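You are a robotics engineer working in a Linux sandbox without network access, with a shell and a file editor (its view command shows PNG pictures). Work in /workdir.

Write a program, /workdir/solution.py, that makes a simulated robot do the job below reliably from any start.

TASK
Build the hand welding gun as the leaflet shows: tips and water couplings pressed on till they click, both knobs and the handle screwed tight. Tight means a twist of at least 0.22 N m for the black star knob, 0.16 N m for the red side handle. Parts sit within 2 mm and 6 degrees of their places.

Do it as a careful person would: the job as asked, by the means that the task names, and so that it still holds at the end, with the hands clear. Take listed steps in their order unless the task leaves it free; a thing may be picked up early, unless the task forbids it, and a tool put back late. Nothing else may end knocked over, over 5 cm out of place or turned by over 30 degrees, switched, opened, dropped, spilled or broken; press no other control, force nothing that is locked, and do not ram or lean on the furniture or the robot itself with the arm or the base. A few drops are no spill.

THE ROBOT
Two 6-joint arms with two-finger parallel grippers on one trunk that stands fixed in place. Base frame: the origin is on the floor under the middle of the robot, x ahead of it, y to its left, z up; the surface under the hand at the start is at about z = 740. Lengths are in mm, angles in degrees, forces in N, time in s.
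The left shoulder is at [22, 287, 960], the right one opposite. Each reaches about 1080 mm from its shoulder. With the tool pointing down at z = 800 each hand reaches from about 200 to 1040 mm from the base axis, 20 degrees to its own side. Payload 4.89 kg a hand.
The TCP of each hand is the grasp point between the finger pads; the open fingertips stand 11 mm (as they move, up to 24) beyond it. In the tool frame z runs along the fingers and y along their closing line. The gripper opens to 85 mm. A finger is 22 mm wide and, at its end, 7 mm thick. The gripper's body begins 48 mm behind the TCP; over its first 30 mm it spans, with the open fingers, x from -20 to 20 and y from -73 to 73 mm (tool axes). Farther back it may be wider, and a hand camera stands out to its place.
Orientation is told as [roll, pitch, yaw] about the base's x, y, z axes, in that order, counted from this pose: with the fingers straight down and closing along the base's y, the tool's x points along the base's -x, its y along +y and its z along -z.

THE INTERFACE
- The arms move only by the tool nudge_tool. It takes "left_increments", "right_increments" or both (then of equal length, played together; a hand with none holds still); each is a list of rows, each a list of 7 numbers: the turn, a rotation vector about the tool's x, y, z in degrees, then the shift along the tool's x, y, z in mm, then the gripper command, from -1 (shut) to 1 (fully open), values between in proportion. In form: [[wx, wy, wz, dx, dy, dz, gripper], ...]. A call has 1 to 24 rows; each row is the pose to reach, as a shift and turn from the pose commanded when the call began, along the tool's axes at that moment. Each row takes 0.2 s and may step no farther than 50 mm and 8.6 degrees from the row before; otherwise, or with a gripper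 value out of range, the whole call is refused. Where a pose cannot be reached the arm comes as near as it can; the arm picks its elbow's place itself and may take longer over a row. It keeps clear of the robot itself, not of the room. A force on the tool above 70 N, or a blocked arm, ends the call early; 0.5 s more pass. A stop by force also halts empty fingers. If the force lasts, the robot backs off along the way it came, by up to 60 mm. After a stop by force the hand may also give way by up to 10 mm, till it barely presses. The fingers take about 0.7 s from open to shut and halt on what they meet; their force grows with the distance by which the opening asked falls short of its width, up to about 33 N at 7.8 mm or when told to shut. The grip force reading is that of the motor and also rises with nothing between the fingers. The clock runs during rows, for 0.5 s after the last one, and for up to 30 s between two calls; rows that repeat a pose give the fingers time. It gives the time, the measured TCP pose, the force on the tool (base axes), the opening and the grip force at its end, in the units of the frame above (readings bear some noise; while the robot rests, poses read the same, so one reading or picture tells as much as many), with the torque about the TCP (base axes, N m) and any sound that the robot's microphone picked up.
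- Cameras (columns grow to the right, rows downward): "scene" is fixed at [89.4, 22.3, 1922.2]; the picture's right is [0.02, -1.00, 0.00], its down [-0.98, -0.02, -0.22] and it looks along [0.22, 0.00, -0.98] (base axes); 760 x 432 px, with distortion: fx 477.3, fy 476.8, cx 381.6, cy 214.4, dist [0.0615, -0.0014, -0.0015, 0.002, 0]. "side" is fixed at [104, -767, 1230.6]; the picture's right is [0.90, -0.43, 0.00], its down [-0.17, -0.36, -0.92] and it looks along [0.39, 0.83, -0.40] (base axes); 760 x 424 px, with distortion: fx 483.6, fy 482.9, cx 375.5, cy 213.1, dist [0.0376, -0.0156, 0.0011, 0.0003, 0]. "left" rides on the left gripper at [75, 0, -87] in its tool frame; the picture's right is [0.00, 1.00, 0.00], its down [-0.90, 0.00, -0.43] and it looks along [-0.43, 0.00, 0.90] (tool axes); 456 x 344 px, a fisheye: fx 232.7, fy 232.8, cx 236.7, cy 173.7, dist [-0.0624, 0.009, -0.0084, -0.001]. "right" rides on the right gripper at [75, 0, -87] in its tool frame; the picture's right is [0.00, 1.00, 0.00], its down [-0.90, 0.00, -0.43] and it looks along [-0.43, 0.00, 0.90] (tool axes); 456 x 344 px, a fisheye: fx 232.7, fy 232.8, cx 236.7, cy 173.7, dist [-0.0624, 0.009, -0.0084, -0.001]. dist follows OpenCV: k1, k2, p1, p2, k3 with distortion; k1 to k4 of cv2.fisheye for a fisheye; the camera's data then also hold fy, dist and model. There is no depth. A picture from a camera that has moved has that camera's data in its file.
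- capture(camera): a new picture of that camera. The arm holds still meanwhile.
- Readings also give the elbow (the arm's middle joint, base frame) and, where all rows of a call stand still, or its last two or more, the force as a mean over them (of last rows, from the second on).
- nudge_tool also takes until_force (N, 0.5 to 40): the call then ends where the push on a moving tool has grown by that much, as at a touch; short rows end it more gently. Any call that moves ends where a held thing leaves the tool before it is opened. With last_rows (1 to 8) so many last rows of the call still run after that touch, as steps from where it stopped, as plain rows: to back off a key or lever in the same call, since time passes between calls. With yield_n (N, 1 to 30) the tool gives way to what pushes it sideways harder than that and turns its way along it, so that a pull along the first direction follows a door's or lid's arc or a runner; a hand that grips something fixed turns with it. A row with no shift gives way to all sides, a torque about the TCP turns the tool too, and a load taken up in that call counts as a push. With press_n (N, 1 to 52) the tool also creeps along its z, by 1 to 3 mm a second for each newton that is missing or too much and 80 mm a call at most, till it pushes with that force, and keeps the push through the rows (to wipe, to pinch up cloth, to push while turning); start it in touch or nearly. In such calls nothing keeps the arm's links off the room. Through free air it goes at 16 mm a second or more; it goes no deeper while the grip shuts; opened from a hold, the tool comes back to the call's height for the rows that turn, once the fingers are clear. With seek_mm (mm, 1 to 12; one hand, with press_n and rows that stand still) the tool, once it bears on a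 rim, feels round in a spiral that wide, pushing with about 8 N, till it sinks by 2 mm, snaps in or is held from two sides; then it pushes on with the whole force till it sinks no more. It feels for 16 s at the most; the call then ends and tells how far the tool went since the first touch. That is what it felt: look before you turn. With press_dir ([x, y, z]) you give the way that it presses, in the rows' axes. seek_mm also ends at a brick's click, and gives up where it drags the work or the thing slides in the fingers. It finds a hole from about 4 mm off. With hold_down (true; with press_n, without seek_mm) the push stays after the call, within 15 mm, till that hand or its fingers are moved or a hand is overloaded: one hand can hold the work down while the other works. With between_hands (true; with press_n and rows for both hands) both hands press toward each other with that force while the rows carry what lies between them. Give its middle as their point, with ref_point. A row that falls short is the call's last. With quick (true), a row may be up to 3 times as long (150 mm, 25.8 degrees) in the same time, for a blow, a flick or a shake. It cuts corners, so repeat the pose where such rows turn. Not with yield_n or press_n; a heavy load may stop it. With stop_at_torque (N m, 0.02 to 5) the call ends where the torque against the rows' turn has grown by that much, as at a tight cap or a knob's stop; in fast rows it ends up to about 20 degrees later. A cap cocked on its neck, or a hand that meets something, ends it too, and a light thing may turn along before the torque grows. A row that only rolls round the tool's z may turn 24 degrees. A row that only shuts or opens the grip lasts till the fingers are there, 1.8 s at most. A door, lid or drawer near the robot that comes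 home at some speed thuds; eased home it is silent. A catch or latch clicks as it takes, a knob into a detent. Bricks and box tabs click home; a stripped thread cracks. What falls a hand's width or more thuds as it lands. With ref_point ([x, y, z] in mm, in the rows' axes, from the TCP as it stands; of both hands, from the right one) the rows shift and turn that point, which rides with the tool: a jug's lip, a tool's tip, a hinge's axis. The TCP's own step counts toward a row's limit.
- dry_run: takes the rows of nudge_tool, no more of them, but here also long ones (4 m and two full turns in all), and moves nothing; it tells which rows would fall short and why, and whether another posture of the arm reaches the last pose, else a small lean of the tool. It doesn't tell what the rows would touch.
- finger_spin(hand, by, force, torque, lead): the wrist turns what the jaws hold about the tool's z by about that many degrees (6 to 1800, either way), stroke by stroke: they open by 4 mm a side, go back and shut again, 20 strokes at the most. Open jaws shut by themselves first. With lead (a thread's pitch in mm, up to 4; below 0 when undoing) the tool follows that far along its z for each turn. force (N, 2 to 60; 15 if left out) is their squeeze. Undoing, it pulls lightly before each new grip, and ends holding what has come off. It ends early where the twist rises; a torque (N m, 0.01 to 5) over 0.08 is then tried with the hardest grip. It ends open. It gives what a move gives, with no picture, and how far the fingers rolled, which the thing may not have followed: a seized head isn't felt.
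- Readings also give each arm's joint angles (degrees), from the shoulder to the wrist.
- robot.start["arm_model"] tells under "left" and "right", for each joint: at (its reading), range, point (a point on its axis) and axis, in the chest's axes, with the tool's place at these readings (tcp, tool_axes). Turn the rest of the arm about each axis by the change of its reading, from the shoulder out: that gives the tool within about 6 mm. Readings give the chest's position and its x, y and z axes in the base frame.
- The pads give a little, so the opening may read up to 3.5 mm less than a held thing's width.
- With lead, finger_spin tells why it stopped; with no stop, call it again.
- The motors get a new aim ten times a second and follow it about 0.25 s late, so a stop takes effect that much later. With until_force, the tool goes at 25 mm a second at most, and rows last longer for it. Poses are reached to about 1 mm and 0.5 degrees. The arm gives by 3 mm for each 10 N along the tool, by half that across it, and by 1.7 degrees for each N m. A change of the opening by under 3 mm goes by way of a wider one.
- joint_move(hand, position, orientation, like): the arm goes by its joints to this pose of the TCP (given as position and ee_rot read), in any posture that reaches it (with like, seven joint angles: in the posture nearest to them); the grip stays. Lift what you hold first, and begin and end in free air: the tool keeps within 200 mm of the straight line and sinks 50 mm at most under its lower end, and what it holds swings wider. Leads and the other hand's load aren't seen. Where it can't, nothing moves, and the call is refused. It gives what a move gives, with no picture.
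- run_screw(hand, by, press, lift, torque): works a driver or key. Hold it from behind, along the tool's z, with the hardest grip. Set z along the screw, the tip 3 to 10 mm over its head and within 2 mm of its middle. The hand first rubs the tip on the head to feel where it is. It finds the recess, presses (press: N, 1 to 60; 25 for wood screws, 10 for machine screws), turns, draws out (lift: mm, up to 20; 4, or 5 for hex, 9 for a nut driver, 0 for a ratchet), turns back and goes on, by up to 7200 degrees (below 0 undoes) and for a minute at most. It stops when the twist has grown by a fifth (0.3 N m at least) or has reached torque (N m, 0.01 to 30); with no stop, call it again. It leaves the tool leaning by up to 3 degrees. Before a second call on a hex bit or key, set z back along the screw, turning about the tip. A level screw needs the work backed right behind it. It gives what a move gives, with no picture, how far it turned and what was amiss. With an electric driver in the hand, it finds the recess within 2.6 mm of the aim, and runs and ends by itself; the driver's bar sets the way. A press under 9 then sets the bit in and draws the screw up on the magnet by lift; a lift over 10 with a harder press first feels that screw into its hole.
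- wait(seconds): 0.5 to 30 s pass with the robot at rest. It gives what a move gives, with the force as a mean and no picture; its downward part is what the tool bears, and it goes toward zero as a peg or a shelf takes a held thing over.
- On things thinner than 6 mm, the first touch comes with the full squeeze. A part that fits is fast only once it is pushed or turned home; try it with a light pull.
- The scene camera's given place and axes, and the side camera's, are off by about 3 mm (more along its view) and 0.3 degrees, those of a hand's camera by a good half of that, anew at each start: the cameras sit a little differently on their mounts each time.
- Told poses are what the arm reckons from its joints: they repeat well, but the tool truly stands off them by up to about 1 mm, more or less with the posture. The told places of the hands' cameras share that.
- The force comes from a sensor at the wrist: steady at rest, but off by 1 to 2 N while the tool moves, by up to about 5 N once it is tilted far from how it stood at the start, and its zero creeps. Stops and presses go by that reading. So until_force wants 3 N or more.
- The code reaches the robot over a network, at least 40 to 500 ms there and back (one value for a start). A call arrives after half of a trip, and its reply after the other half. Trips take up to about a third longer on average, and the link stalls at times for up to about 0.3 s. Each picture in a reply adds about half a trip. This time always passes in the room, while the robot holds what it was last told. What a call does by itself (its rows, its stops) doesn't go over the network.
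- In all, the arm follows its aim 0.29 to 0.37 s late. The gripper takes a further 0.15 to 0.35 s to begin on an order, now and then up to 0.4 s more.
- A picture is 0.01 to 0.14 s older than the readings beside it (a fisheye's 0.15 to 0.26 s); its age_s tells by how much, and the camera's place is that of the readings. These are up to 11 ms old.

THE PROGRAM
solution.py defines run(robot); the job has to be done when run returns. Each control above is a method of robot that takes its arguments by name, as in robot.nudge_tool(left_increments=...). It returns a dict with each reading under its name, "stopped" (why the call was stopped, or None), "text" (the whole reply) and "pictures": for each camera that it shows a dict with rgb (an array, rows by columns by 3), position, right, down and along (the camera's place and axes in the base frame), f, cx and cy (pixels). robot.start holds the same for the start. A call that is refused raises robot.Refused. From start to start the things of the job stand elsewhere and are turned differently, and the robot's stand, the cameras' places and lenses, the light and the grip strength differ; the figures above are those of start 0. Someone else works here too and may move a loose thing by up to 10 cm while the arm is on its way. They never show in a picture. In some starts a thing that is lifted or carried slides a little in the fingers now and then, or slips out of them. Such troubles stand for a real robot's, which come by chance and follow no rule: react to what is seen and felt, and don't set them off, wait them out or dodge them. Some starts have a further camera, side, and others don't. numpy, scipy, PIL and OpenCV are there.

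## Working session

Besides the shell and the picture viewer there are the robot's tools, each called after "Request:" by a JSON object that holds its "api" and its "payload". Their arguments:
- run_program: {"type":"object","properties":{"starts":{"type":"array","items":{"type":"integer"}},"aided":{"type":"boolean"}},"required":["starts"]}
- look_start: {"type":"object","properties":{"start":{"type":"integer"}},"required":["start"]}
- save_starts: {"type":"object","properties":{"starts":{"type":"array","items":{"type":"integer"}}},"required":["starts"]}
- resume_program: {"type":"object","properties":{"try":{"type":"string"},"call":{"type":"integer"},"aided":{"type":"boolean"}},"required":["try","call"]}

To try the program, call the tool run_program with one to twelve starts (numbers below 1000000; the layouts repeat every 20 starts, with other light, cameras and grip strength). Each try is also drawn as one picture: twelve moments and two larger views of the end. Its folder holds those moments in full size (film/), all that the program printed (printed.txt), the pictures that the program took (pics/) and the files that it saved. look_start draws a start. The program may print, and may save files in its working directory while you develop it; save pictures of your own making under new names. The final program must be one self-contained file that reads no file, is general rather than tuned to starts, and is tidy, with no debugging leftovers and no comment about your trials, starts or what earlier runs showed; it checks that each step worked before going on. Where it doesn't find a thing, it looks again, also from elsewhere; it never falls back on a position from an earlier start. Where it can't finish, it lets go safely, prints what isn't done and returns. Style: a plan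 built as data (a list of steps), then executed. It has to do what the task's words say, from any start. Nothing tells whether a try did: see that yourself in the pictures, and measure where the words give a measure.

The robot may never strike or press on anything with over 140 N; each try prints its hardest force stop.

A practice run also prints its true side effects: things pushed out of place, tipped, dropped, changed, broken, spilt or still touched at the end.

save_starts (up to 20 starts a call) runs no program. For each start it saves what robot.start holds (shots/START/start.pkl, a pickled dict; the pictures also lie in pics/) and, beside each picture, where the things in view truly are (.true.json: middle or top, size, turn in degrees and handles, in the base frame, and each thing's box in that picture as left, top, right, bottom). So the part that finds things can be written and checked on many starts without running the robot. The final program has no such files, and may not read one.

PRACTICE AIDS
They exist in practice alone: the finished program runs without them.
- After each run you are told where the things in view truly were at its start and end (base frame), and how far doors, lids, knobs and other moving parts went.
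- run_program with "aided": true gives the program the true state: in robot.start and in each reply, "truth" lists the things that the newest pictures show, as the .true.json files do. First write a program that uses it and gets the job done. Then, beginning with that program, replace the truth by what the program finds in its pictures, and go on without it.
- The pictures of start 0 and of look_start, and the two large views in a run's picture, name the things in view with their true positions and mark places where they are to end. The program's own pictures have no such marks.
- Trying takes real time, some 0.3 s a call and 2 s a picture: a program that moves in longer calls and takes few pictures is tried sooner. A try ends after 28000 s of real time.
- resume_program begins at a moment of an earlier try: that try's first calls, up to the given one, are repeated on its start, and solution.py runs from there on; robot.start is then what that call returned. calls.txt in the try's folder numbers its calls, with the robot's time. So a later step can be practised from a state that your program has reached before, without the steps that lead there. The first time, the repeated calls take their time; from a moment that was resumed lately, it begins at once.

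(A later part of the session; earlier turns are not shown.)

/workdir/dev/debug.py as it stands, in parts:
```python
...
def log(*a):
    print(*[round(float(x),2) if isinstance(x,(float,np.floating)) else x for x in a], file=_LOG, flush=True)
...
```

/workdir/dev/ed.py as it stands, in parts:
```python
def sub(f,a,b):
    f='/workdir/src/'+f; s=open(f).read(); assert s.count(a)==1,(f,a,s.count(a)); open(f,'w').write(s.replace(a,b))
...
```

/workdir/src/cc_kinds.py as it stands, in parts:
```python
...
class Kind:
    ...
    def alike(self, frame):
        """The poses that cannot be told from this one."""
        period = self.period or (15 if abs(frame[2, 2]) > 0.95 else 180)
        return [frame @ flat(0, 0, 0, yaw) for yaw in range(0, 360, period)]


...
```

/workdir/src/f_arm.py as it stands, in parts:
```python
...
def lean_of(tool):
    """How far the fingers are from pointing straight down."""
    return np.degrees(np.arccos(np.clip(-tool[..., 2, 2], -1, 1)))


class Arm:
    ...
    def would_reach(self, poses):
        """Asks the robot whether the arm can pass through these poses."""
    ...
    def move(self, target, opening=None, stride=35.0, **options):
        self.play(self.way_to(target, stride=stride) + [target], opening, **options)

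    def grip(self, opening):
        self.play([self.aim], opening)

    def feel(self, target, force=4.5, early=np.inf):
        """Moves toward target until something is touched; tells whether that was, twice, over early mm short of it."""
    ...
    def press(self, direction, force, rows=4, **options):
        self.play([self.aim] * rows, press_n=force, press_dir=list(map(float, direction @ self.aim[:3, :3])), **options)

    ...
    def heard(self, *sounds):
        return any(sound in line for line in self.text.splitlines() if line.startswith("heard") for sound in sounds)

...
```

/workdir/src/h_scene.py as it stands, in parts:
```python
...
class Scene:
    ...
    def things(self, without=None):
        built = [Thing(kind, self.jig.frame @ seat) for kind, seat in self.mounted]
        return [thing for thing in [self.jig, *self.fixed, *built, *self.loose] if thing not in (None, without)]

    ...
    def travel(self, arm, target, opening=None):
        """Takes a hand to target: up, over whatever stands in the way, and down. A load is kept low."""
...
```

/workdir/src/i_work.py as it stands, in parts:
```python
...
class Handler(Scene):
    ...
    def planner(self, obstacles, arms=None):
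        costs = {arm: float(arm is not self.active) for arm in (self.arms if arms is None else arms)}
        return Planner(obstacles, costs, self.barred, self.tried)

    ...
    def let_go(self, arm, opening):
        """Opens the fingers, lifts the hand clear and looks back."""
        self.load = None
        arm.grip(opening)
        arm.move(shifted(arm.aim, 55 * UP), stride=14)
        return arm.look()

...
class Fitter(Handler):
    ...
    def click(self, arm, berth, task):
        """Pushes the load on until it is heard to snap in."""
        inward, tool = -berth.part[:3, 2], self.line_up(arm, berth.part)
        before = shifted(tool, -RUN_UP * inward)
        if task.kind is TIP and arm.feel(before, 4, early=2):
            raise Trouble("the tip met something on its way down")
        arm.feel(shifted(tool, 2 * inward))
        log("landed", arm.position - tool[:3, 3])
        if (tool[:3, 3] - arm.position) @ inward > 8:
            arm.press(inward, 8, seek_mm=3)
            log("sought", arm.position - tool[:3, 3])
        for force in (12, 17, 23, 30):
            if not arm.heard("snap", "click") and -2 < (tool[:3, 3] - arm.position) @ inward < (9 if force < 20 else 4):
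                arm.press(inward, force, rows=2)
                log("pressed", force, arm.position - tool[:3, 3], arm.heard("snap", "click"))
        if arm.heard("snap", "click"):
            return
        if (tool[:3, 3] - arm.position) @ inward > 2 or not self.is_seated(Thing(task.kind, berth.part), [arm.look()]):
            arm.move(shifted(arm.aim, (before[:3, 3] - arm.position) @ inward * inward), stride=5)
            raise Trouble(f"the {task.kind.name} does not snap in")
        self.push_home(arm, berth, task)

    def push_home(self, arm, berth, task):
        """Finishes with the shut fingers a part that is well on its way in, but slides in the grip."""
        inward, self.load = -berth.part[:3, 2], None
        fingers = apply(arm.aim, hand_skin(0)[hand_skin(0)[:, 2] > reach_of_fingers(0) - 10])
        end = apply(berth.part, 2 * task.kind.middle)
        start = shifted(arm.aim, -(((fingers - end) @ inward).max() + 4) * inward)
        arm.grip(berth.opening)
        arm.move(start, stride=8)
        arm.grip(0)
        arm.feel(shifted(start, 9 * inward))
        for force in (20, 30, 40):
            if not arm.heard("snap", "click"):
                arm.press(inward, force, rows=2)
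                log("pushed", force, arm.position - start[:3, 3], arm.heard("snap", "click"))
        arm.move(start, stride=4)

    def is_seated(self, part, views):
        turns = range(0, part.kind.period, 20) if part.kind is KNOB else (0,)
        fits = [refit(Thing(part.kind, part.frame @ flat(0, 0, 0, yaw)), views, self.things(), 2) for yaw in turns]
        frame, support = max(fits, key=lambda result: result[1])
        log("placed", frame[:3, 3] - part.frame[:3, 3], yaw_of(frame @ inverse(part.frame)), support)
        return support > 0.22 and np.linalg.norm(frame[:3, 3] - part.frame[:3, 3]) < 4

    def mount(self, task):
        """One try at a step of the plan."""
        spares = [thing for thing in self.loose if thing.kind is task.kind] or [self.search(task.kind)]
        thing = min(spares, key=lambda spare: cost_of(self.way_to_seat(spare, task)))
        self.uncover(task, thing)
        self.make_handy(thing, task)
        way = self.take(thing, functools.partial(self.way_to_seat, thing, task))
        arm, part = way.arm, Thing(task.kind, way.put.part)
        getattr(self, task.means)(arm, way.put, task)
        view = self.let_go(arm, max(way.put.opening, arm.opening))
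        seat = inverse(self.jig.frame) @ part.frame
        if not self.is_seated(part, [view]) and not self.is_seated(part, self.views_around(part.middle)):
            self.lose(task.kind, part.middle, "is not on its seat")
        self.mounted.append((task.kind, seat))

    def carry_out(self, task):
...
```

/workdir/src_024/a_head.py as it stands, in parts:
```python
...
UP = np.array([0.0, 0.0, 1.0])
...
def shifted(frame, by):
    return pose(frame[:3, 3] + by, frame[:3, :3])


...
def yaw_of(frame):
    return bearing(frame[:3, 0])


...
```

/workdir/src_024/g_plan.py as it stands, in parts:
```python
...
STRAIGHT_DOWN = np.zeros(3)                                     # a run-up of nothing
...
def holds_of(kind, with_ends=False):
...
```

Request:
{"api": "resume_program", "payload": {"try": "025_start120", "call": 624}}

```text
start 120: the program ran to its end; ended at 1690 s after 39 calls; force stops 0; side effects: none; picture: runs/027_start120/film.png
truly, at the start (base frame, mm): flanged bush middle [261.0, 3.0, 750.0], turned -161.0 degrees; short copper arm middle [435.0, 513.0, 748.0], turned -99.0 degrees; long copper arm middle [288.0, 561.0, 760.0], turned -75.0 degrees; air cylinder middle [461.0, 681.0, 759.0], turned -79.0 degrees; clevis pin middle [482.0, 31.0, 758.0], turned -167.0 degrees; clevis pin middle [599.0, 198.0, 758.0], turned -19.0 degrees; copper shunt middle [621.0, 543.0, 747.0], turned -136.0 degrees; steel collar middle [326.0, -276.0, 746.0], turned 78.0 degrees; steel collar middle [453.0, -7.0, 746.0], turned -77.0 degrees; nylon spacer middle [275.0, 330.0, 753.0], turned 104.0 degrees; nylon spacer middle [382.0, -113.0, 753.0], turned -148.0 degrees; nylon spacer middle [324.0, -66.0, 753.0], turned 175.0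 degrees; yellow side plate middle [451.0, -250.0, 758.0], turned 17.0 degrees; copper gun tip middle [285.0, 131.0, 756.0], turned -90.0 degrees; copper gun tip middle [285.0, 87.0, 756.0], turned -90.0 degrees; black star knob middle [307.0, -220.0, 751.0], turned -140.0 degrees
truly, at the end (base frame, mm): short copper arm middle [394.0, 130.0, 790.0], turned -90.0 degrees; long copper arm middle [490.0, 151.0, 802.0], turned -90.0 degrees; air cylinder middle [430.0, 252.0, 805.0], turned -90.0 degrees; clevis pin middle [365.0, 253.0, 804.0], turned 133.0 degrees; clevis pin middle [495.0, 252.0, 804.0], turned -169.0 degrees; copper shunt middle [467.0, 110.0, 805.0], turned -90.0 degrees; steel collar middle [495.0, 128.0, 818.0], turned 119.0 degrees; nylon spacer middle [385.0, 205.0, 811.0], turned -119.0 degrees; nylon spacer middle [495.0, 170.0, 811.0], turned -154.0 degrees; yellow side plate middle [440.0, 167.0, 842.0], turned -90.0 degrees; copper gun tip middle [414.0, 51.0, 790.0], turned -89.0 degrees; copper gun tip middle [465.0, 50.0, 790.0], turned -90.0 degrees; black star knob middle [385.0, 155.0, 839.0], turned 114.0 degrees; black star knob middle [495.0, 170.0, 839.0], turned -85.0 degrees; blue water coupling middle [603.0, -76.0, 760.0], turned -43.0 degrees; red water coupling middle [428.0, 327.0, 843.0], turned 144.0 degrees
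['stopped', 'text', 'time_s', 'left_position', 'left_ee_rot', 'left_ft_force', 'left_wrist_torque', 'left_gripper_width', 'left_gripper_force', 'left_joint angles', 'left_elbow', 'right_position', 'right_ee_rot', 'right_ft_force', 'right_wrist_torque', 'right_gripper_width', 'right_gripper_force', 'right_joint angles', 'right_elbow', "left joints allow a turn about the tool's z of", 'chest position', 'chest axes', 'pictures', 'arm_model']
before 4 socket [-0.72 -0.18  1.51] tilt 5.1 18 0.54
gripped 19.2 [-2.  -0.7  0.9] [-0.3 -0.2 -0.3]
pressed 18.7 [-6.7 -0.6 11. ] [-0.4 -0.2 -1.6] 120.1, -270.1, 1353.0]
left joints allow a turn about the tool's z of: [100.0, -240.0]
chest position: [-0.3, -0.3, 960.0]
chest axes: [[1.0, 0.0, 0.0003], [0.0, 1.0, 0.0001], [-0.0003, -0.0001, 1.0]]
after 4 socket [-1.07 -0.28 -0.13] tilt 2.9 13 0.57
gripped 18.7 [-0.5 -0.1  1. ] [ 0.2 -0.3  0. ]
pulled 18.7 [-0.7  0.5  0.8] [ 0.1 -0.2  0.1] stopped in row 4 (left hand): the force on the tool changed by as much as was asked; the commanded pose now lies on the row's line, as far along as the tool got
after pull 4 socket [-0.77 -0.52  0.56] tilt 2.6 18 0.58
```

```bash
cd /workdir; awk '/== red coupling/,0' runs/025_start115/log.txt | cut -c1-260 | head -70
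```

```text
== red coupling
detour 24.31 False
dry 3 left hand would fall short: row 2 (row 2: joint 3 at its end (1 is at the shoulder); short by 13.0 mm and 5.0 degrees; another posture of the arm reaches the last pose)
out of reach left [array([826.91, 295.91, 769.83])] [np.float64(29.999999999999993)]
TROUBLE no way to take hold
  #678 t=1767.2 l p=[733.  377.1 957. ] r=[0.1, 0.0, -74.6] F=[0.1 0.9 0.4] T=[-0.12  0.04 -0.01] w=44.4 g=0.0
detour inf True
way red coupling left 0.19 0.0 0.19 0.01 0.0 34.7
  #681 t=1779.4 l p=[822.4 296.3 817.2] r=[0.0, 0.0, -6.5] F=[0.6 0.6 0.6] T=[-0.07  0.12  0.03] w=85.1 g=0.1
  view 176
close look red coupling (array([0.65, 0.01, 0.  ]), array([ 0.99, -0.12,  0.  ]), -6.706438681743229, np.float32(0.31366387))
  #685 t=1784.3 l p=[822.4 296.4 773.6] r=[0.0, 0.1, -6.5] F=[0.5 0.7 0.8] T=[-0.06  0.11  0.01] w=34.8 g=0.1
  #686 t=1785.8 l p=[822.3 296.5 767.5] r=[0.0, 0.0, -6.5] F=[0.4 1.5 0.7] T=[-0.17  0.09  0.01] w=34.8 g=0.1
  view 177
between [0.31 0.3  0.  ] 0.52
  #688 t=1788.2 l p=[822.3 296.5 767.4] r=[0.0, 0.0, -6.5] F=[0.5 0.9 0.7] T=[-0.11  0.09  0.02] w=18.5 g=28.4
held red coupling [-0.0, 0.0, -1.0, 20.6015, 0.0, 1.0, 0.0, 0.0, 1.0, 0.0, -0.0, 18.05]
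  #689 t=1790.1 l p=[822.5 296.3 792.2] r=[0.0, 0.0, -6.5] F=[0.5 0.5 0.2] T=[-0.04  0.1   0.  ] w=18.5 g=28.6
  view 178
gauge [ 0.33  0.67  0.   -0.   -0.   -0.03] 0.56 [-0.06  0.68  0.48 -0.   -0.    0.  ] 0.56
  #691 t=1795.4 l p=[592.2  20.7 792.6] r=[0.1, 0.0, -30.0] F=[0.4 1.  0.1] T=[-0.13  0.08  0.03] w=18.5 g=28.9
  view 179
gauge [-0.43 -0.26  0.   -0.   -0.    0.28] 0.57 [-0.16 -0.25 -0.31  0.   -0.    0.32] 0.58
  #693 t=1797.1 l p=[592.2  20.7 792.7] r=[0.1, 0.0, -30.0] F=[ 0.5  1.  -0.3] T=[-0.12  0.11  0.02] w=18.5 g=28.9
  #694 t=1799.5 l p=[592.1  20.5 767.3] r=[0.1, 0.0, -30.1] F=[-0.1  0.5  1.9] T=[-0.08 -0.03  0.01] w=18.5 g=29.1 stopped in row 8 (left hand): the force on the tool changed by as much as was asked; the commanded pose now lies on the row's line, as far along 
  #695 t=1801.0 l p=[592.1  20.6 767.3] r=[0.1, 0.0, -30.1] F=[-0.3  0.6  0.7] T=[-0.06 -0.02  0.  ] w=34.3 g=0.1
  #696 t=1802.9 l p=[592.1  20.5 822. ] r=[0.1, 0.0, -30.1] F=[0.1 0.5 0.1] T=[-0.02  0.03 -0.01] w=34.3 g=0.0
  view 180
close look red coupling (array([-0.59,  0.53,  0.  ]), array([ 0.86, -0.5 ,  0.  ]), -30.285996155736406, np.float32(0.28753138))
detour 18.3 False
way red coupling left 18.3 3.67 6.26 8.37 45.0 34.7
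  #700 t=1809.2 l p=[630.7  -0.5 806.9] r=[0.2, 45.1, -30.2] F=[-0.2  0.2  0.5] T=[-0.01 -0.1   0.11] w=84.7 g=0.1
  view 181
close look red coupling (array([-0.01,  0.2 ,  0.  ]), array([ 0.87, -0.5 ,  0.  ]), -29.68953372109818, np.float32(0.30116147))
  #704 t=1814.4 l p=[599.7  16.7 773.8] r=[0.2, 45.2, -29.7] F=[-0.5  0.3  0.1] T=[ 0.02 -0.08  0.08] w=34.3 g=0.0
  #705 t=1815.9 l p=[599.9  16.7 768.9] r=[0.2, 45.2, -29.7] F=[-0.2 -0.1  0.1] T=[ 0.03 -0.05  0.08] w=34.3 g=0.1
  view 182
between [0.1  0.07 0.  ] 0.56
  #707 t=1818.0 l p=[599.9  16.7 769.4] r=[-0.3, 44.8, -29.7] F=[-1.  -0.1  0. ] T=[ 0.06 -0.13  0.02] w=18.7 g=28.8
held red coupling [-0.7071, 0.0, -0.7071, 6.9246, 0.0, 1.0, 0.0, 0.0, 0.7071, 0.0, -0.7071, 35.1311]
  #708 t=1820.0 l p=[599.6  16.7 794.2] r=[-0.3, 44.9, -29.7] F=[-0.2  0.9 -0.3] T=[-0.05 -0.06  0.14] w=18.7 g=28.8
  view 183
gauge [-0.04  0.69  0.   -0.    0.   -0.08] 0.54 [ 0.03  0.72  0.82 -0.   -0.   -0.14] 0.56
  #710 t=1826.4 l p=[641.7 244.6 900.3] r=[-12.0, -14.7, 21.4] F=[0.  0.5 0.1] T=[-0.05  0.08 -0.04] w=18.5 g=28.9
  #711 t=1829.9 l p=[663.7 363.3 869.3] r=[-0.6, -44.8, 45.3] F=[-0.8 -0.2 -0.8] T=[ 0.03 -0.1  -0.02] w=18.5 g=28.5
  view 184
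gauge [ 0.78 -0.33  0.    0.    0.   -0.03] 0.57 [ 0.15 -0.34  0.2   0.    0.   -0.05] 0.56
jig [-0.56 -0.11  0.  ] 0.6
  #713 t=1832.0 l p=[662.7 363.3 868.5] r=[-0.6, -44.8, 45.3] F=[-0.3 -0.5 -0.6] T=[ 0.05 -0.03  0.01] w=18.5 g=29.4
  #714 t=1833.6 l p=[662.9 363.1 863.4] r=[-0.6, -44.9, 45.3] F=[ 0.  -0.3  0.9] T=[ 0.04 -0.09 -0.05] w=18.5 g=29.5 stopped in row 4 (left hand): the force on the tool changed by as much as was asked; the commanded pose now lies on the row's line, as far alon
landed [-0.3   0.47 11.16]
  #715 t=1841.6 l p=[661.4 359.4 856.5] r=[0.1, -45.8, 45.6] F=[-0.2  1.1  1.4] T=[-0.04 -0.01 -0.02] w=18.7 g=28.8 the left tool went since the first touch: [-1.6, -3.7, -6.5] stopped in row 4 (left hand): it sank and bears again, or is held from two sides; t
sought [-1.8  -3.23  4.26]
  #716 t=1843.0 l p=[661.1 359.1 856. ] r=[-0.2, -46.5, 45.9] F=[-0.9  0.3 11.7] T=[ 0.15 -0.14  0.01] w=18.7 g=29.2
pressed 12 [-2.1  -3.53  3.76] False
  #717 t=1844.3 l p=[661.  359.1 855.5] r=[-0.3, -46.7, 46.0] F=[-0.8  0.5 14.3] T=[ 0.21 -0.13  0.07] w=18.7 g=28.6
pressed 17 [-2.2  -3.53  3.26] False
  #718 t=1845.6 l p=[661.5 359.6 851.4] r=[-0.2, -46.6, 46.0] F=[ 0.5  2.1 12.8] T=[ 0.23 -0.15  0.07] w=18.7 g=28.4 heard: snap
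pressed 23 [-1.7  -3.03 -0.84] True
  #719 t=1848.0 l p=[661.5 359.6 851.5] r=[-0.3, -46.6, 46.0] F=[ 0.5 -0.4 -0.3] T=[0.06 0.01 0.06] w=26.4 g=0.1
  #720 t=1850.0 l p=[662.  359.4 899.8] r=[0.2, -45.9, 45.6] F=[-0.2  0.  -0.7] T=[ 0.04 -0.07 -0.05] w=26.4 g=0.0
  view 185
placed [ 0.06 -0.35  0.  ] 0.0 0.61
== blue coupling
way blue coupling left 0.25 0.0 0.14 0.11 0.0 34.7
  #724 t=1857.0 l p=[719.8  54.6 830.3] r=[0.0, 0.3, 59.7] F=[0.5 1.  0.3] T=[-0.11  0.11  0.02] w=85.1 g=0.1
  view 186
close look blue coupling (array([0.29, 1.47, 0.  ]), array([0., 0., 1.]), 0.0, np.float32(0.2649776))
  #728 t=1862.1 l p=[721.7  56.  788. ] r=[-0.1, -0.2, 60.2] F=[-0.1  0.6  0.7] T=[-0.05  0.04  0.02] w=35.2 g=0.1
  #729 t=1863.6 l p=[721.7  56.  779.3] r=[-0.1, -0.2, 60.2] F=[0.4 0.9 0.4] T=[-0.07  0.1   0.03] w=35.2 g=0.1
```

```bash
cd /workdir/dev; python3 - <<'EOF'
from ed import *
sub('i_work.py','''        if arm.heard("snap", "click"):
            return
        if (tool''','''        if arm.heard("snap", "click"):
            return arm.press(inward, 14, rows=2)
        if (tool''')
sub('i_work.py','''                log("pushed", force, arm.position - start[:3, 3], arm.heard("snap", "click"))
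        arm.move(start, stride=4)
''','''                log("pushed", force, arm.position - start[:3, 3], arm.heard("snap", "click"))
        if not arm.heard("snap", "click"):
            print(f"The {task.kind.name} is pushed on, but was not heard to click.")
        arm.move(start, stride=4)

    def square_up(self, arm, part):
        """Grips an upright part that was pushed in slantwise once more, from above and crosswise, to straighten it."""
        hold = min(holds_of(part.kind), key=lambda hold: hold.cost + lean_of(hold.frame))
        crosswise = [like for like in part.kind.alike(part.frame)
                     if abs((like @ hold.frame)[:3, 1] @ arm.tool[:3, 1]) < 0.6]
        berth = self.planner(self.things(), [arm]).berth(arm, hold, crosswise, 0, STRAIGHT_DOWN)
        log("squaring", berth and (berth.cost, berth.opening, yaw_of(berth.tool)))
        if berth and arm.would_reach([shifted(berth.tool, 55 * UP), berth.tool]):
            self.travel(arm, shifted(berth.tool, 30 * UP), berth.opening)
            if not arm.feel(berth.tool, early=3):
                arm.grip(0)
                arm.press(-UP, 14, rows=2)
            self.let_go(arm, berth.opening)
''')
sub('i_work.py','''        self.mounted.append((task.kind, seat))
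''','''        self.mounted.append((task.kind, seat))
''')
EOF
cat ../src/a_head.py ../src/b_shape.py ../src/d_vision.py ../src/dd_ground.py
```

```text
import contextlib
import functools
import itertools
import re
from collections import namedtuple

import cv2
import numpy as np
from scipy import ndimage
from scipy.spatial.transform import Rotation

TABLE = 740.0                       # height of the bench top
UP = np.array([0.0, 0.0, 1.0])


# ------------------------------------------------------------------ poses

def turn(vector):
    """Rotation matrix of a rotation vector in degrees."""
    return Rotation.from_rotvec(np.asarray(vector, float), degrees=True).as_matrix()


def turn_of(matrix):
    return Rotation.from_matrix(matrix[:3, :3]).as_rotvec(degrees=True)


def pose(position=(0, 0, 0), rotation=None):
    out = np.eye(4)
    out[:3, 3] = position
    if rotation is not None:
        out[:3, :3] = rotation
    return out


def flat(x, y, z, yaw=0.0):
    return pose((x, y, z), turn((0, 0, yaw)))


def step(six):
    """Pose of a shift (mm) and a rotation vector (degrees)."""
    return pose(six[:3], turn(six[3:]))


def inverse(frame):
    return pose(-frame[:3, :3].T @ frame[:3, 3], frame[:3, :3].T)


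def apply(frame, points):
    return np.asarray(points, float) @ frame[:3, :3].T + frame[:3, 3]


def shifted(frame, by):
    return pose(frame[:3, 3] + by, frame[:3, :3])


def bearing(vector):
    return float(np.degrees(np.arctan2(vector[1], vector[0])))


def yaw_of(frame):
    return bearing(frame[:3, 0])


def unit(vector):
    return vector / np.maximum(np.linalg.norm(vector, axis=-1, keepdims=True), 1e-9)


def wrap(angle):
    return (angle + 180.0) % 360.0 - 180.0


# ------------------------------------------------------------------ solid models

def rectangle(x0, x1, y0, y1):
    return [(x0, y0), (x1, y0), (x1, y1), (x0, y1)]


def arc(x, y, radius, start=0.0, end=360.0, count=12):
    angles = np.radians(np.linspace(start, end, count, endpoint=end - start != 360))
    return [(x + radius * np.cos(a), y + radius * np.sin(a)) for a in angles]


def across(axis):
    """Two unit vectors square to an axis and to each other."""
    first = unit(np.cross(axis, (0, 1, 0) if abs(axis[1]) < 0.9 else (1, 0, 0)))
    return first, np.cross(axis, first)


def circle(centre, radius, axis, count):
    """Points on a circle, and its direction at each."""
    u, v = across(np.asarray(axis, float))
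    angles = np.arange(count)[:, None] * 2 * np.pi / count
    return centre + radius * (np.cos(angles) * u + np.sin(angles) * v), np.cos(angles) * v - np.sin(angles) * u


Solid = namedtuple("Solid", "normals offsets corners colour")
Relief = namedtuple("Relief", "origin heights colours")


class Shape:
    """A rigid thing: the edges a camera sees, and convex solids that hide and collide."""

    def __init__(self, colour):
        self.colour = colour        # of the solids added next
        self.points, self.tangents = np.zeros((0, 3)), np.zeros((0, 3))
        self.rods, self.domes = [], []      # their outline depends on the viewpoint
        self.solids, self.holes = [], []

    def _add(self, points, tangents):
        self.points = np.vstack([self.points, points])
        self.tangents = np.vstack([self.tangents, tangents])

    def line(self, corners, z, spacing=3.0, frame=np.eye(4)):
        for a, b in zip(corners, corners[1:]):
            a, b = apply(frame, [(*a, z), (*b, z)])
            count = max(1, round(np.linalg.norm(b - a) / spacing))
            along = (np.arange(count)[:, None] + 0.5) / count
            self._add(a + along * (b - a), np.tile(unit(b - a), (count, 1)))

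    def ring(self, centre, radius, axis=UP, count=24):
        self._add(*circle(centre, radius, axis, count))

    def solid(self, outline, z0, z1, frame=np.eye(4)):
        """A prism on a convex, anticlockwise outline."""
        outline = np.array(outline, float)
        sides = np.roll(outline, -1, 0) - outline
        normals = unit(np.c_[sides[:, 1], -sides[:, 0], np.zeros(len(sides))])
        offsets = np.r_[(normals[:, :2] * outline).sum(1), z1, -z0]
        normals = np.vstack([normals, UP, -UP]) @ frame[:3, :3].T
        corners = apply(frame, [(x, y, z) for x, y in outline for z in (z0, z1)])
        self.solids.append(Solid(normals, offsets + normals @ frame[:3, 3], corners, self.colour))

    def block(self, x0, x1, y0, y1, z0, z1, rounded=1.0, spacing=3.0):
        self.solid(rectangle(x0, x1, y0, y1), z0, z1)
        for y in (y0, y1):
            self.line([(x0 + rounded, y), (x1 - rounded, y)], z1, spacing)
        for x in (x0, x1):
            self.line([(x, y0 + rounded), (x, y1 - rounded)], z1, spacing)

    def rod(self, start, end, radius, rims="", samples=4, taper=0.0):
        """A cylinder, or a cone that narrows by taper; rims names the ends that show a circle."""
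        start, end = np.array(start, float), np.array(end, float)
        axis = unit(end - start)
        self.solid(arc(0, 0, radius - taper / 2), 0, np.linalg.norm(end - start),
                   pose(start, np.array([*across(axis), axis]).T))
        if samples:
            self.rods.append((start, end, radius, taper, samples))
        if "s" in rims:
            self.ring(start, radius, axis)
        if "e" in rims:
            self.ring(end, radius - taper, axis)

    def post(self, x, y, radius, z0, z1, rims="", samples=4, taper=0.0):
        self.rod((x, y, z0), (x, y, z1), radius, rims, samples, taper)

    def dome(self, radius, z0, z1):
        self.domes.append((z0 * UP, np.array([radius, radius, z1 - z0])))
        self.post(0, 0, 0.72 * radius, z0, z0 + 0.69 * (z1 - z0), samples=0)
        self.post(0, 0, 0.3 * radius, z0, z1, samples=0)

    def hole(self, x, y, radius, z0, z1):
        self.holes.append(((x, y, z1), radius))
        for z in (z0, z1):
            self.ring((x, y, z), radius, count=16)

    def edges(self, eye):
        """Edge points and their directions, as seen from eye."""
        points, tangents = [self.points], [self.tangents]
        for centre, radii in self.domes:
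            rim, along = circle(0, 1, unit((eye - centre) / radii), 32)
            points.append((centre + rim * radii)[rim[:, 2] > 0])
            tangents.append(unit(along * radii)[rim[:, 2] > 0])
        for start, end, radius, taper, samples in self.rods:
            axis = unit(end - start)
            out = eye - start - axis * ((eye - start) @ axis)
            near = min(1.0, radius / max(np.linalg.norm(out), 1e-6))
            for side in (1, -1):
                rim = near * unit(out) + side * np.sqrt(1 - near ** 2) * np.cross(axis, unit(out))
                first, run = start + radius * rim, end - start - taper * rim
                points.append(first + (np.arange(samples)[:, None] + 0.5) / samples * run)
                tangents.append(np.tile(unit(run), (samples, 1)))
        return np.vstack(points), np.vstack(tangents)

    def hides(self, points, eye, margin=-0.6):
        """Which points lie behind a solid, each solid grown by margin."""
        hidden = np.zeros(len(points), bool)
        for solid in self.solids:
            rate = (eye - points) @ solid.normals.T
            rate[np.abs(rate) < 1e-9] = 1e-9
            t = (solid.offsets + margin - points @ solid.normals.T) / rate
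            hidden |= np.where(rate < 0, t, 0).max(1) < np.where(rate > 0, t, 1).min(1).clip(max=1)
        return hidden

    def distance(self, points):
        """About how far each point lies outside the shape."""
        return np.min([(points @ solid.normals.T - solid.offsets).max(1) for solid in self.solids], 0)

    def corners(self):
        return np.vstack([solid.corners for solid in self.solids])

    def relief(self, frame, cell=1.0, border=0):
        """The shape seen from straight above, on a grid: heights (-inf beside it) and colours."""
        corners = apply(frame, self.corners())[:, :2] / cell
        origin = np.floor(corners.min(0)).astype(int) - border
        size = np.ceil(corners.max(0)).astype(int) + border + 1 - origin
        heights, colours = np.full(size, -np.inf), np.full(size, "", object)
        for solid in self.solids:
            normals = solid.normals @ frame[:3, :3].T
            corners = apply(frame, solid.corners)[:, :2] / cell - origin
            (x0, y0), (x1, y1) = corners.min(0).astype(int), corners.max(0).astype(int) + 1
            places = cell * (np.stack(np.mgrid[x0:x1, y0:y1], -1) + origin)
            room = solid.offsets + normals @ frame[:3, 3] - places @ normals[:, :2].T
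            slope = np.where(np.abs(normals[:, 2]) < 1e-6, 1e-6, normals[:, 2])
            top, bottom = (room / slope)[..., slope > 0].min(-1), (room / slope)[..., slope < 0].max(-1)
            seen = (top >= bottom) & (top > heights[x0:x1, y0:y1])
            heights[x0:x1, y0:y1][seen] = top[seen]
            colours[x0:x1, y0:y1][seen] = solid.colour
        return Relief(origin, heights, colours)


# ------------------------------------------------------------------ pictures

class View:
    """One picture of a hand's fisheye camera, with the place it was taken from."""

    def __init__(self, picture, side, tool, opening, mount):
        self.rgb = np.asarray(picture["rgb"], np.float32)
        self.focal = np.array([picture["f"], picture["fy"]])
        self.centre = np.array([picture["cx"], picture["cy"]])
        self.lens = np.r_[np.asarray(picture["dist"], float)[::-1], 1.0]
        axes = np.array([picture["right"], picture["down"], picture["along"]], float).T
        self.told = pose(picture["position"], Rotation.from_matrix(axes).as_matrix())
        self.side, self.tool, self.opening = side, tool, opening
        self.remount(mount)

    def remount(self, mount):
        self.frame = self.told @ mount
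        self.eye = self.frame[:3, 3]
        height, width = self.rgb.shape[:2]
        clear = np.zeros((height, width), np.uint8)
        cv2.circle(clear, (width // 2, height // 2), int(0.485 * width), 1, -1)
        clear[:4] = clear[-4:] = 0
        for x0, x1, y0, y1, z0, z1 in gripper_boxes(self.opening)[:-2]:
            corners = np.array(list(itertools.product((x0 - 1, x1 + 1), (y0 - 1, y1 + 1), (z0, z1 + 1))))
            outline = cv2.convexHull(self.project(apply(self.tool, corners)).astype(np.int32))
            cv2.fillConvexPoly(clear, outline, 0)
        self.clear = clear

    def pixels(self, local):
        """Pixels of points given in the camera's axes."""
        off_axis = np.hypot(local[..., 0], local[..., 1]) + 1e-9
        angle = np.minimum(np.arctan2(off_axis, local[..., 2]), 1.5)
        scale = angle * np.polyval(self.lens, angle ** 2) / off_axis
        return local[..., :2] * scale[..., None] * self.focal + self.centre

    def project(self, points):
        return self.pixels(apply(inverse(self.frame), points))

    def shows(self, pixels):
        return sample(self.clear, pixels, cv2.INTER_NEAREST) > 0

    def edge_offsets(self, pixels, normals, reach):
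        """How far along each normal the likeliest edge lies, and how distinct it is (0 to 1)."""
        along = np.arange(-reach - 1.5, reach + 1.51, 0.5)
        lines = pixels[:, None] + along[None, :, None] * normals[:, None]
        sideways = (normals[:, ::-1] * (-1, 1))[:, None]
        profile = sum(sample(self.rgb, lines + k * sideways, cv2.INTER_CUBIC) for k in (-1, 0, 1)) / 3
        slope = np.linalg.norm(profile[:, 3:] - profile[:, :-3], axis=2) / 1.5
        along = (along[3:] + along[:-3]) / 2
        before, here, after = slope[:, :-2], slope[:, 1:-1], slope[:, 2:]
        merit = np.where((here >= after) & (here > before),
                         here ** 0.7 * np.exp(-(along[1:-1] / reach) ** 2), 0)
        best = np.arange(len(pixels)), merit.argmax(1)
        a, b, c = before[best], here[best], after[best]
        found = merit[best] > 0
        offsets = along[1:-1][best[1]] + 0.25 * (a - c) / np.minimum(a - 2 * b + c, -1e-6)
        return np.where(found, offsets, 0), found * b ** 2 / (b ** 2 + 12.0 ** 2)


def sample(image, pixels, how=cv2.INTER_LINEAR):
    grid = np.asarray(pixels, np.float32)
    if grid.ndim == 2:
        return cv2.remap(image, grid[None], None, how)[0]
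    return cv2.remap(image, grid, None, how)


def visible_edges(shape, view, local, blockers):
    """The edge points that a view shows of a shape at pose local (in the camera's axes)."""
    eye = inverse(local)[:3, 3]
    points, tangents = shape.edges(eye)
    pixels = view.pixels(apply(local, points))
    keep = view.shows(pixels) & (np.abs((unit(eye - points) * tangents).sum(1)) < 0.95)
    keep[keep] = ~shape.hides(points[keep], eye)
    for other, place in blockers:
        into = inverse(place) @ view.frame
        keep[keep] = ~other.hides(apply(into @ local, points[keep]), into[:3, 3], 0.5)
    points, tangents, pixels = points[keep], tangents[keep], pixels[keep]
    direction = unit(view.pixels(apply(local, points + 0.1 * tangents)) - pixels)
    return points, pixels, direction[:, ::-1] * (1, -1)


def adjust(shape, views, local_pose, sigma, widest, blockers=()):
    """Finds the numbers for which local_pose(view, numbers) lays the shape on the pictures' edges.

    sigma tells how far each number may be from zero, widest how many pixels away an edge may be.
    Also gives the share of the edges that are borne out by the pictures.
    """
    sigma = np.asarray(sigma, float)
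    free = np.flatnonzero(sigma)
    numbers, support = np.zeros(len(sigma)), 0.0
    stiffness = (0.6 / sigma[free]) ** 2
    for reach in np.geomspace(widest, 1.5, int(2.6 * np.log(widest)) + 1):
        slopes, misses, weights = [], [], []
        for view in views:
            points, pixels, normals = visible_edges(shape, view, local_pose(view, numbers), blockers)
            if len(points) == 0:
                continue
            offsets, distinct = view.edge_offsets(pixels, normals, reach)
            moved = [view.pixels(apply(local_pose(view, numbers + 0.01 * np.eye(len(sigma))[k]), points))
                     for k in free]
            slopes.append(((np.array(moved) - pixels) * normals).sum(2).T / 0.01)
            misses.append(offsets)
            weights.append(distinct)
        if sum(map(len, misses)) < 12:
            return numbers, 0.0
        slopes, misses, weights = np.vstack(slopes), np.concatenate(misses), np.concatenate(weights)
        change = np.zeros(len(free))
        for softness in (1.0, 0.6, 0.4, 0.3, 0.25, 0.25):
            weight = weights / (1 + ((misses - slopes @ change) / (softness * reach)) ** 2)
            change = np.linalg.solve(slopes.T @ (slopes * weight[:, None]) + np.diag(stiffness),
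                                     slopes.T @ (weight * misses) - stiffness * numbers[free])
        numbers[free] += change
        support = float(np.mean(weights * np.exp(-(misses - slopes @ change) ** 2)))
    return numbers, support


def fit(shape, guess, views, sigma, widest, about, blockers=()):
    """The pose near guess that suits the pictures best, and its support; sigma is in about's axes."""
    relative = inverse(about) @ guess
    numbers, support = adjust(shape, views, lambda view, n: inverse(view.frame) @ about @ step(n) @ relative,
                              sigma, widest, blockers)
    return about @ step(numbers) @ relative, support


# ------------------------------------------------------------------ obstacles

class Ground:
    """The height of whatever stands on the bench, on a millimetre grid."""

    ORIGIN, SIZE = np.array([-100, -1100]), np.array([1700, 2400])

    def __init__(self, things):
        self.grown = {0: np.full(self.SIZE, TABLE, np.float32)}
        for thing in things:
            self.add(thing)

    def _under(self, thing):
        origin, heights, _ = thing.kind.shape.relief(thing.frame)
        x, y = np.clip(origin - self.ORIGIN, 0, self.SIZE - heights.shape)
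        return self.grown[0][x:x + heights.shape[0], y:y + heights.shape[1]], heights

    def add(self, thing):
        window, heights = self._under(thing)
        np.maximum(window, heights, out=window, casting="unsafe")

    def overlap(self, thing):
        """The share of a thing's place that something else takes up."""
        window, heights = self._under(thing)
        return np.mean(window[heights > 0] > TABLE)

    def headroom(self, points, margin):
        """How far some points could sink before one meets an obstacle, widened by margin."""
        if margin not in self.grown:
            disc = cv2.getStructuringElement(cv2.MORPH_ELLIPSE, (2 * margin + 1,) * 2)
            self.grown[margin] = cv2.dilate(self.grown[0], disc)
        x, y = np.clip(points[:, :2] + 0.5 - self.ORIGIN, 0, self.SIZE - 1).astype(int).T
        return float((points[:, 2] - self.grown[margin][x, y]).min())
```

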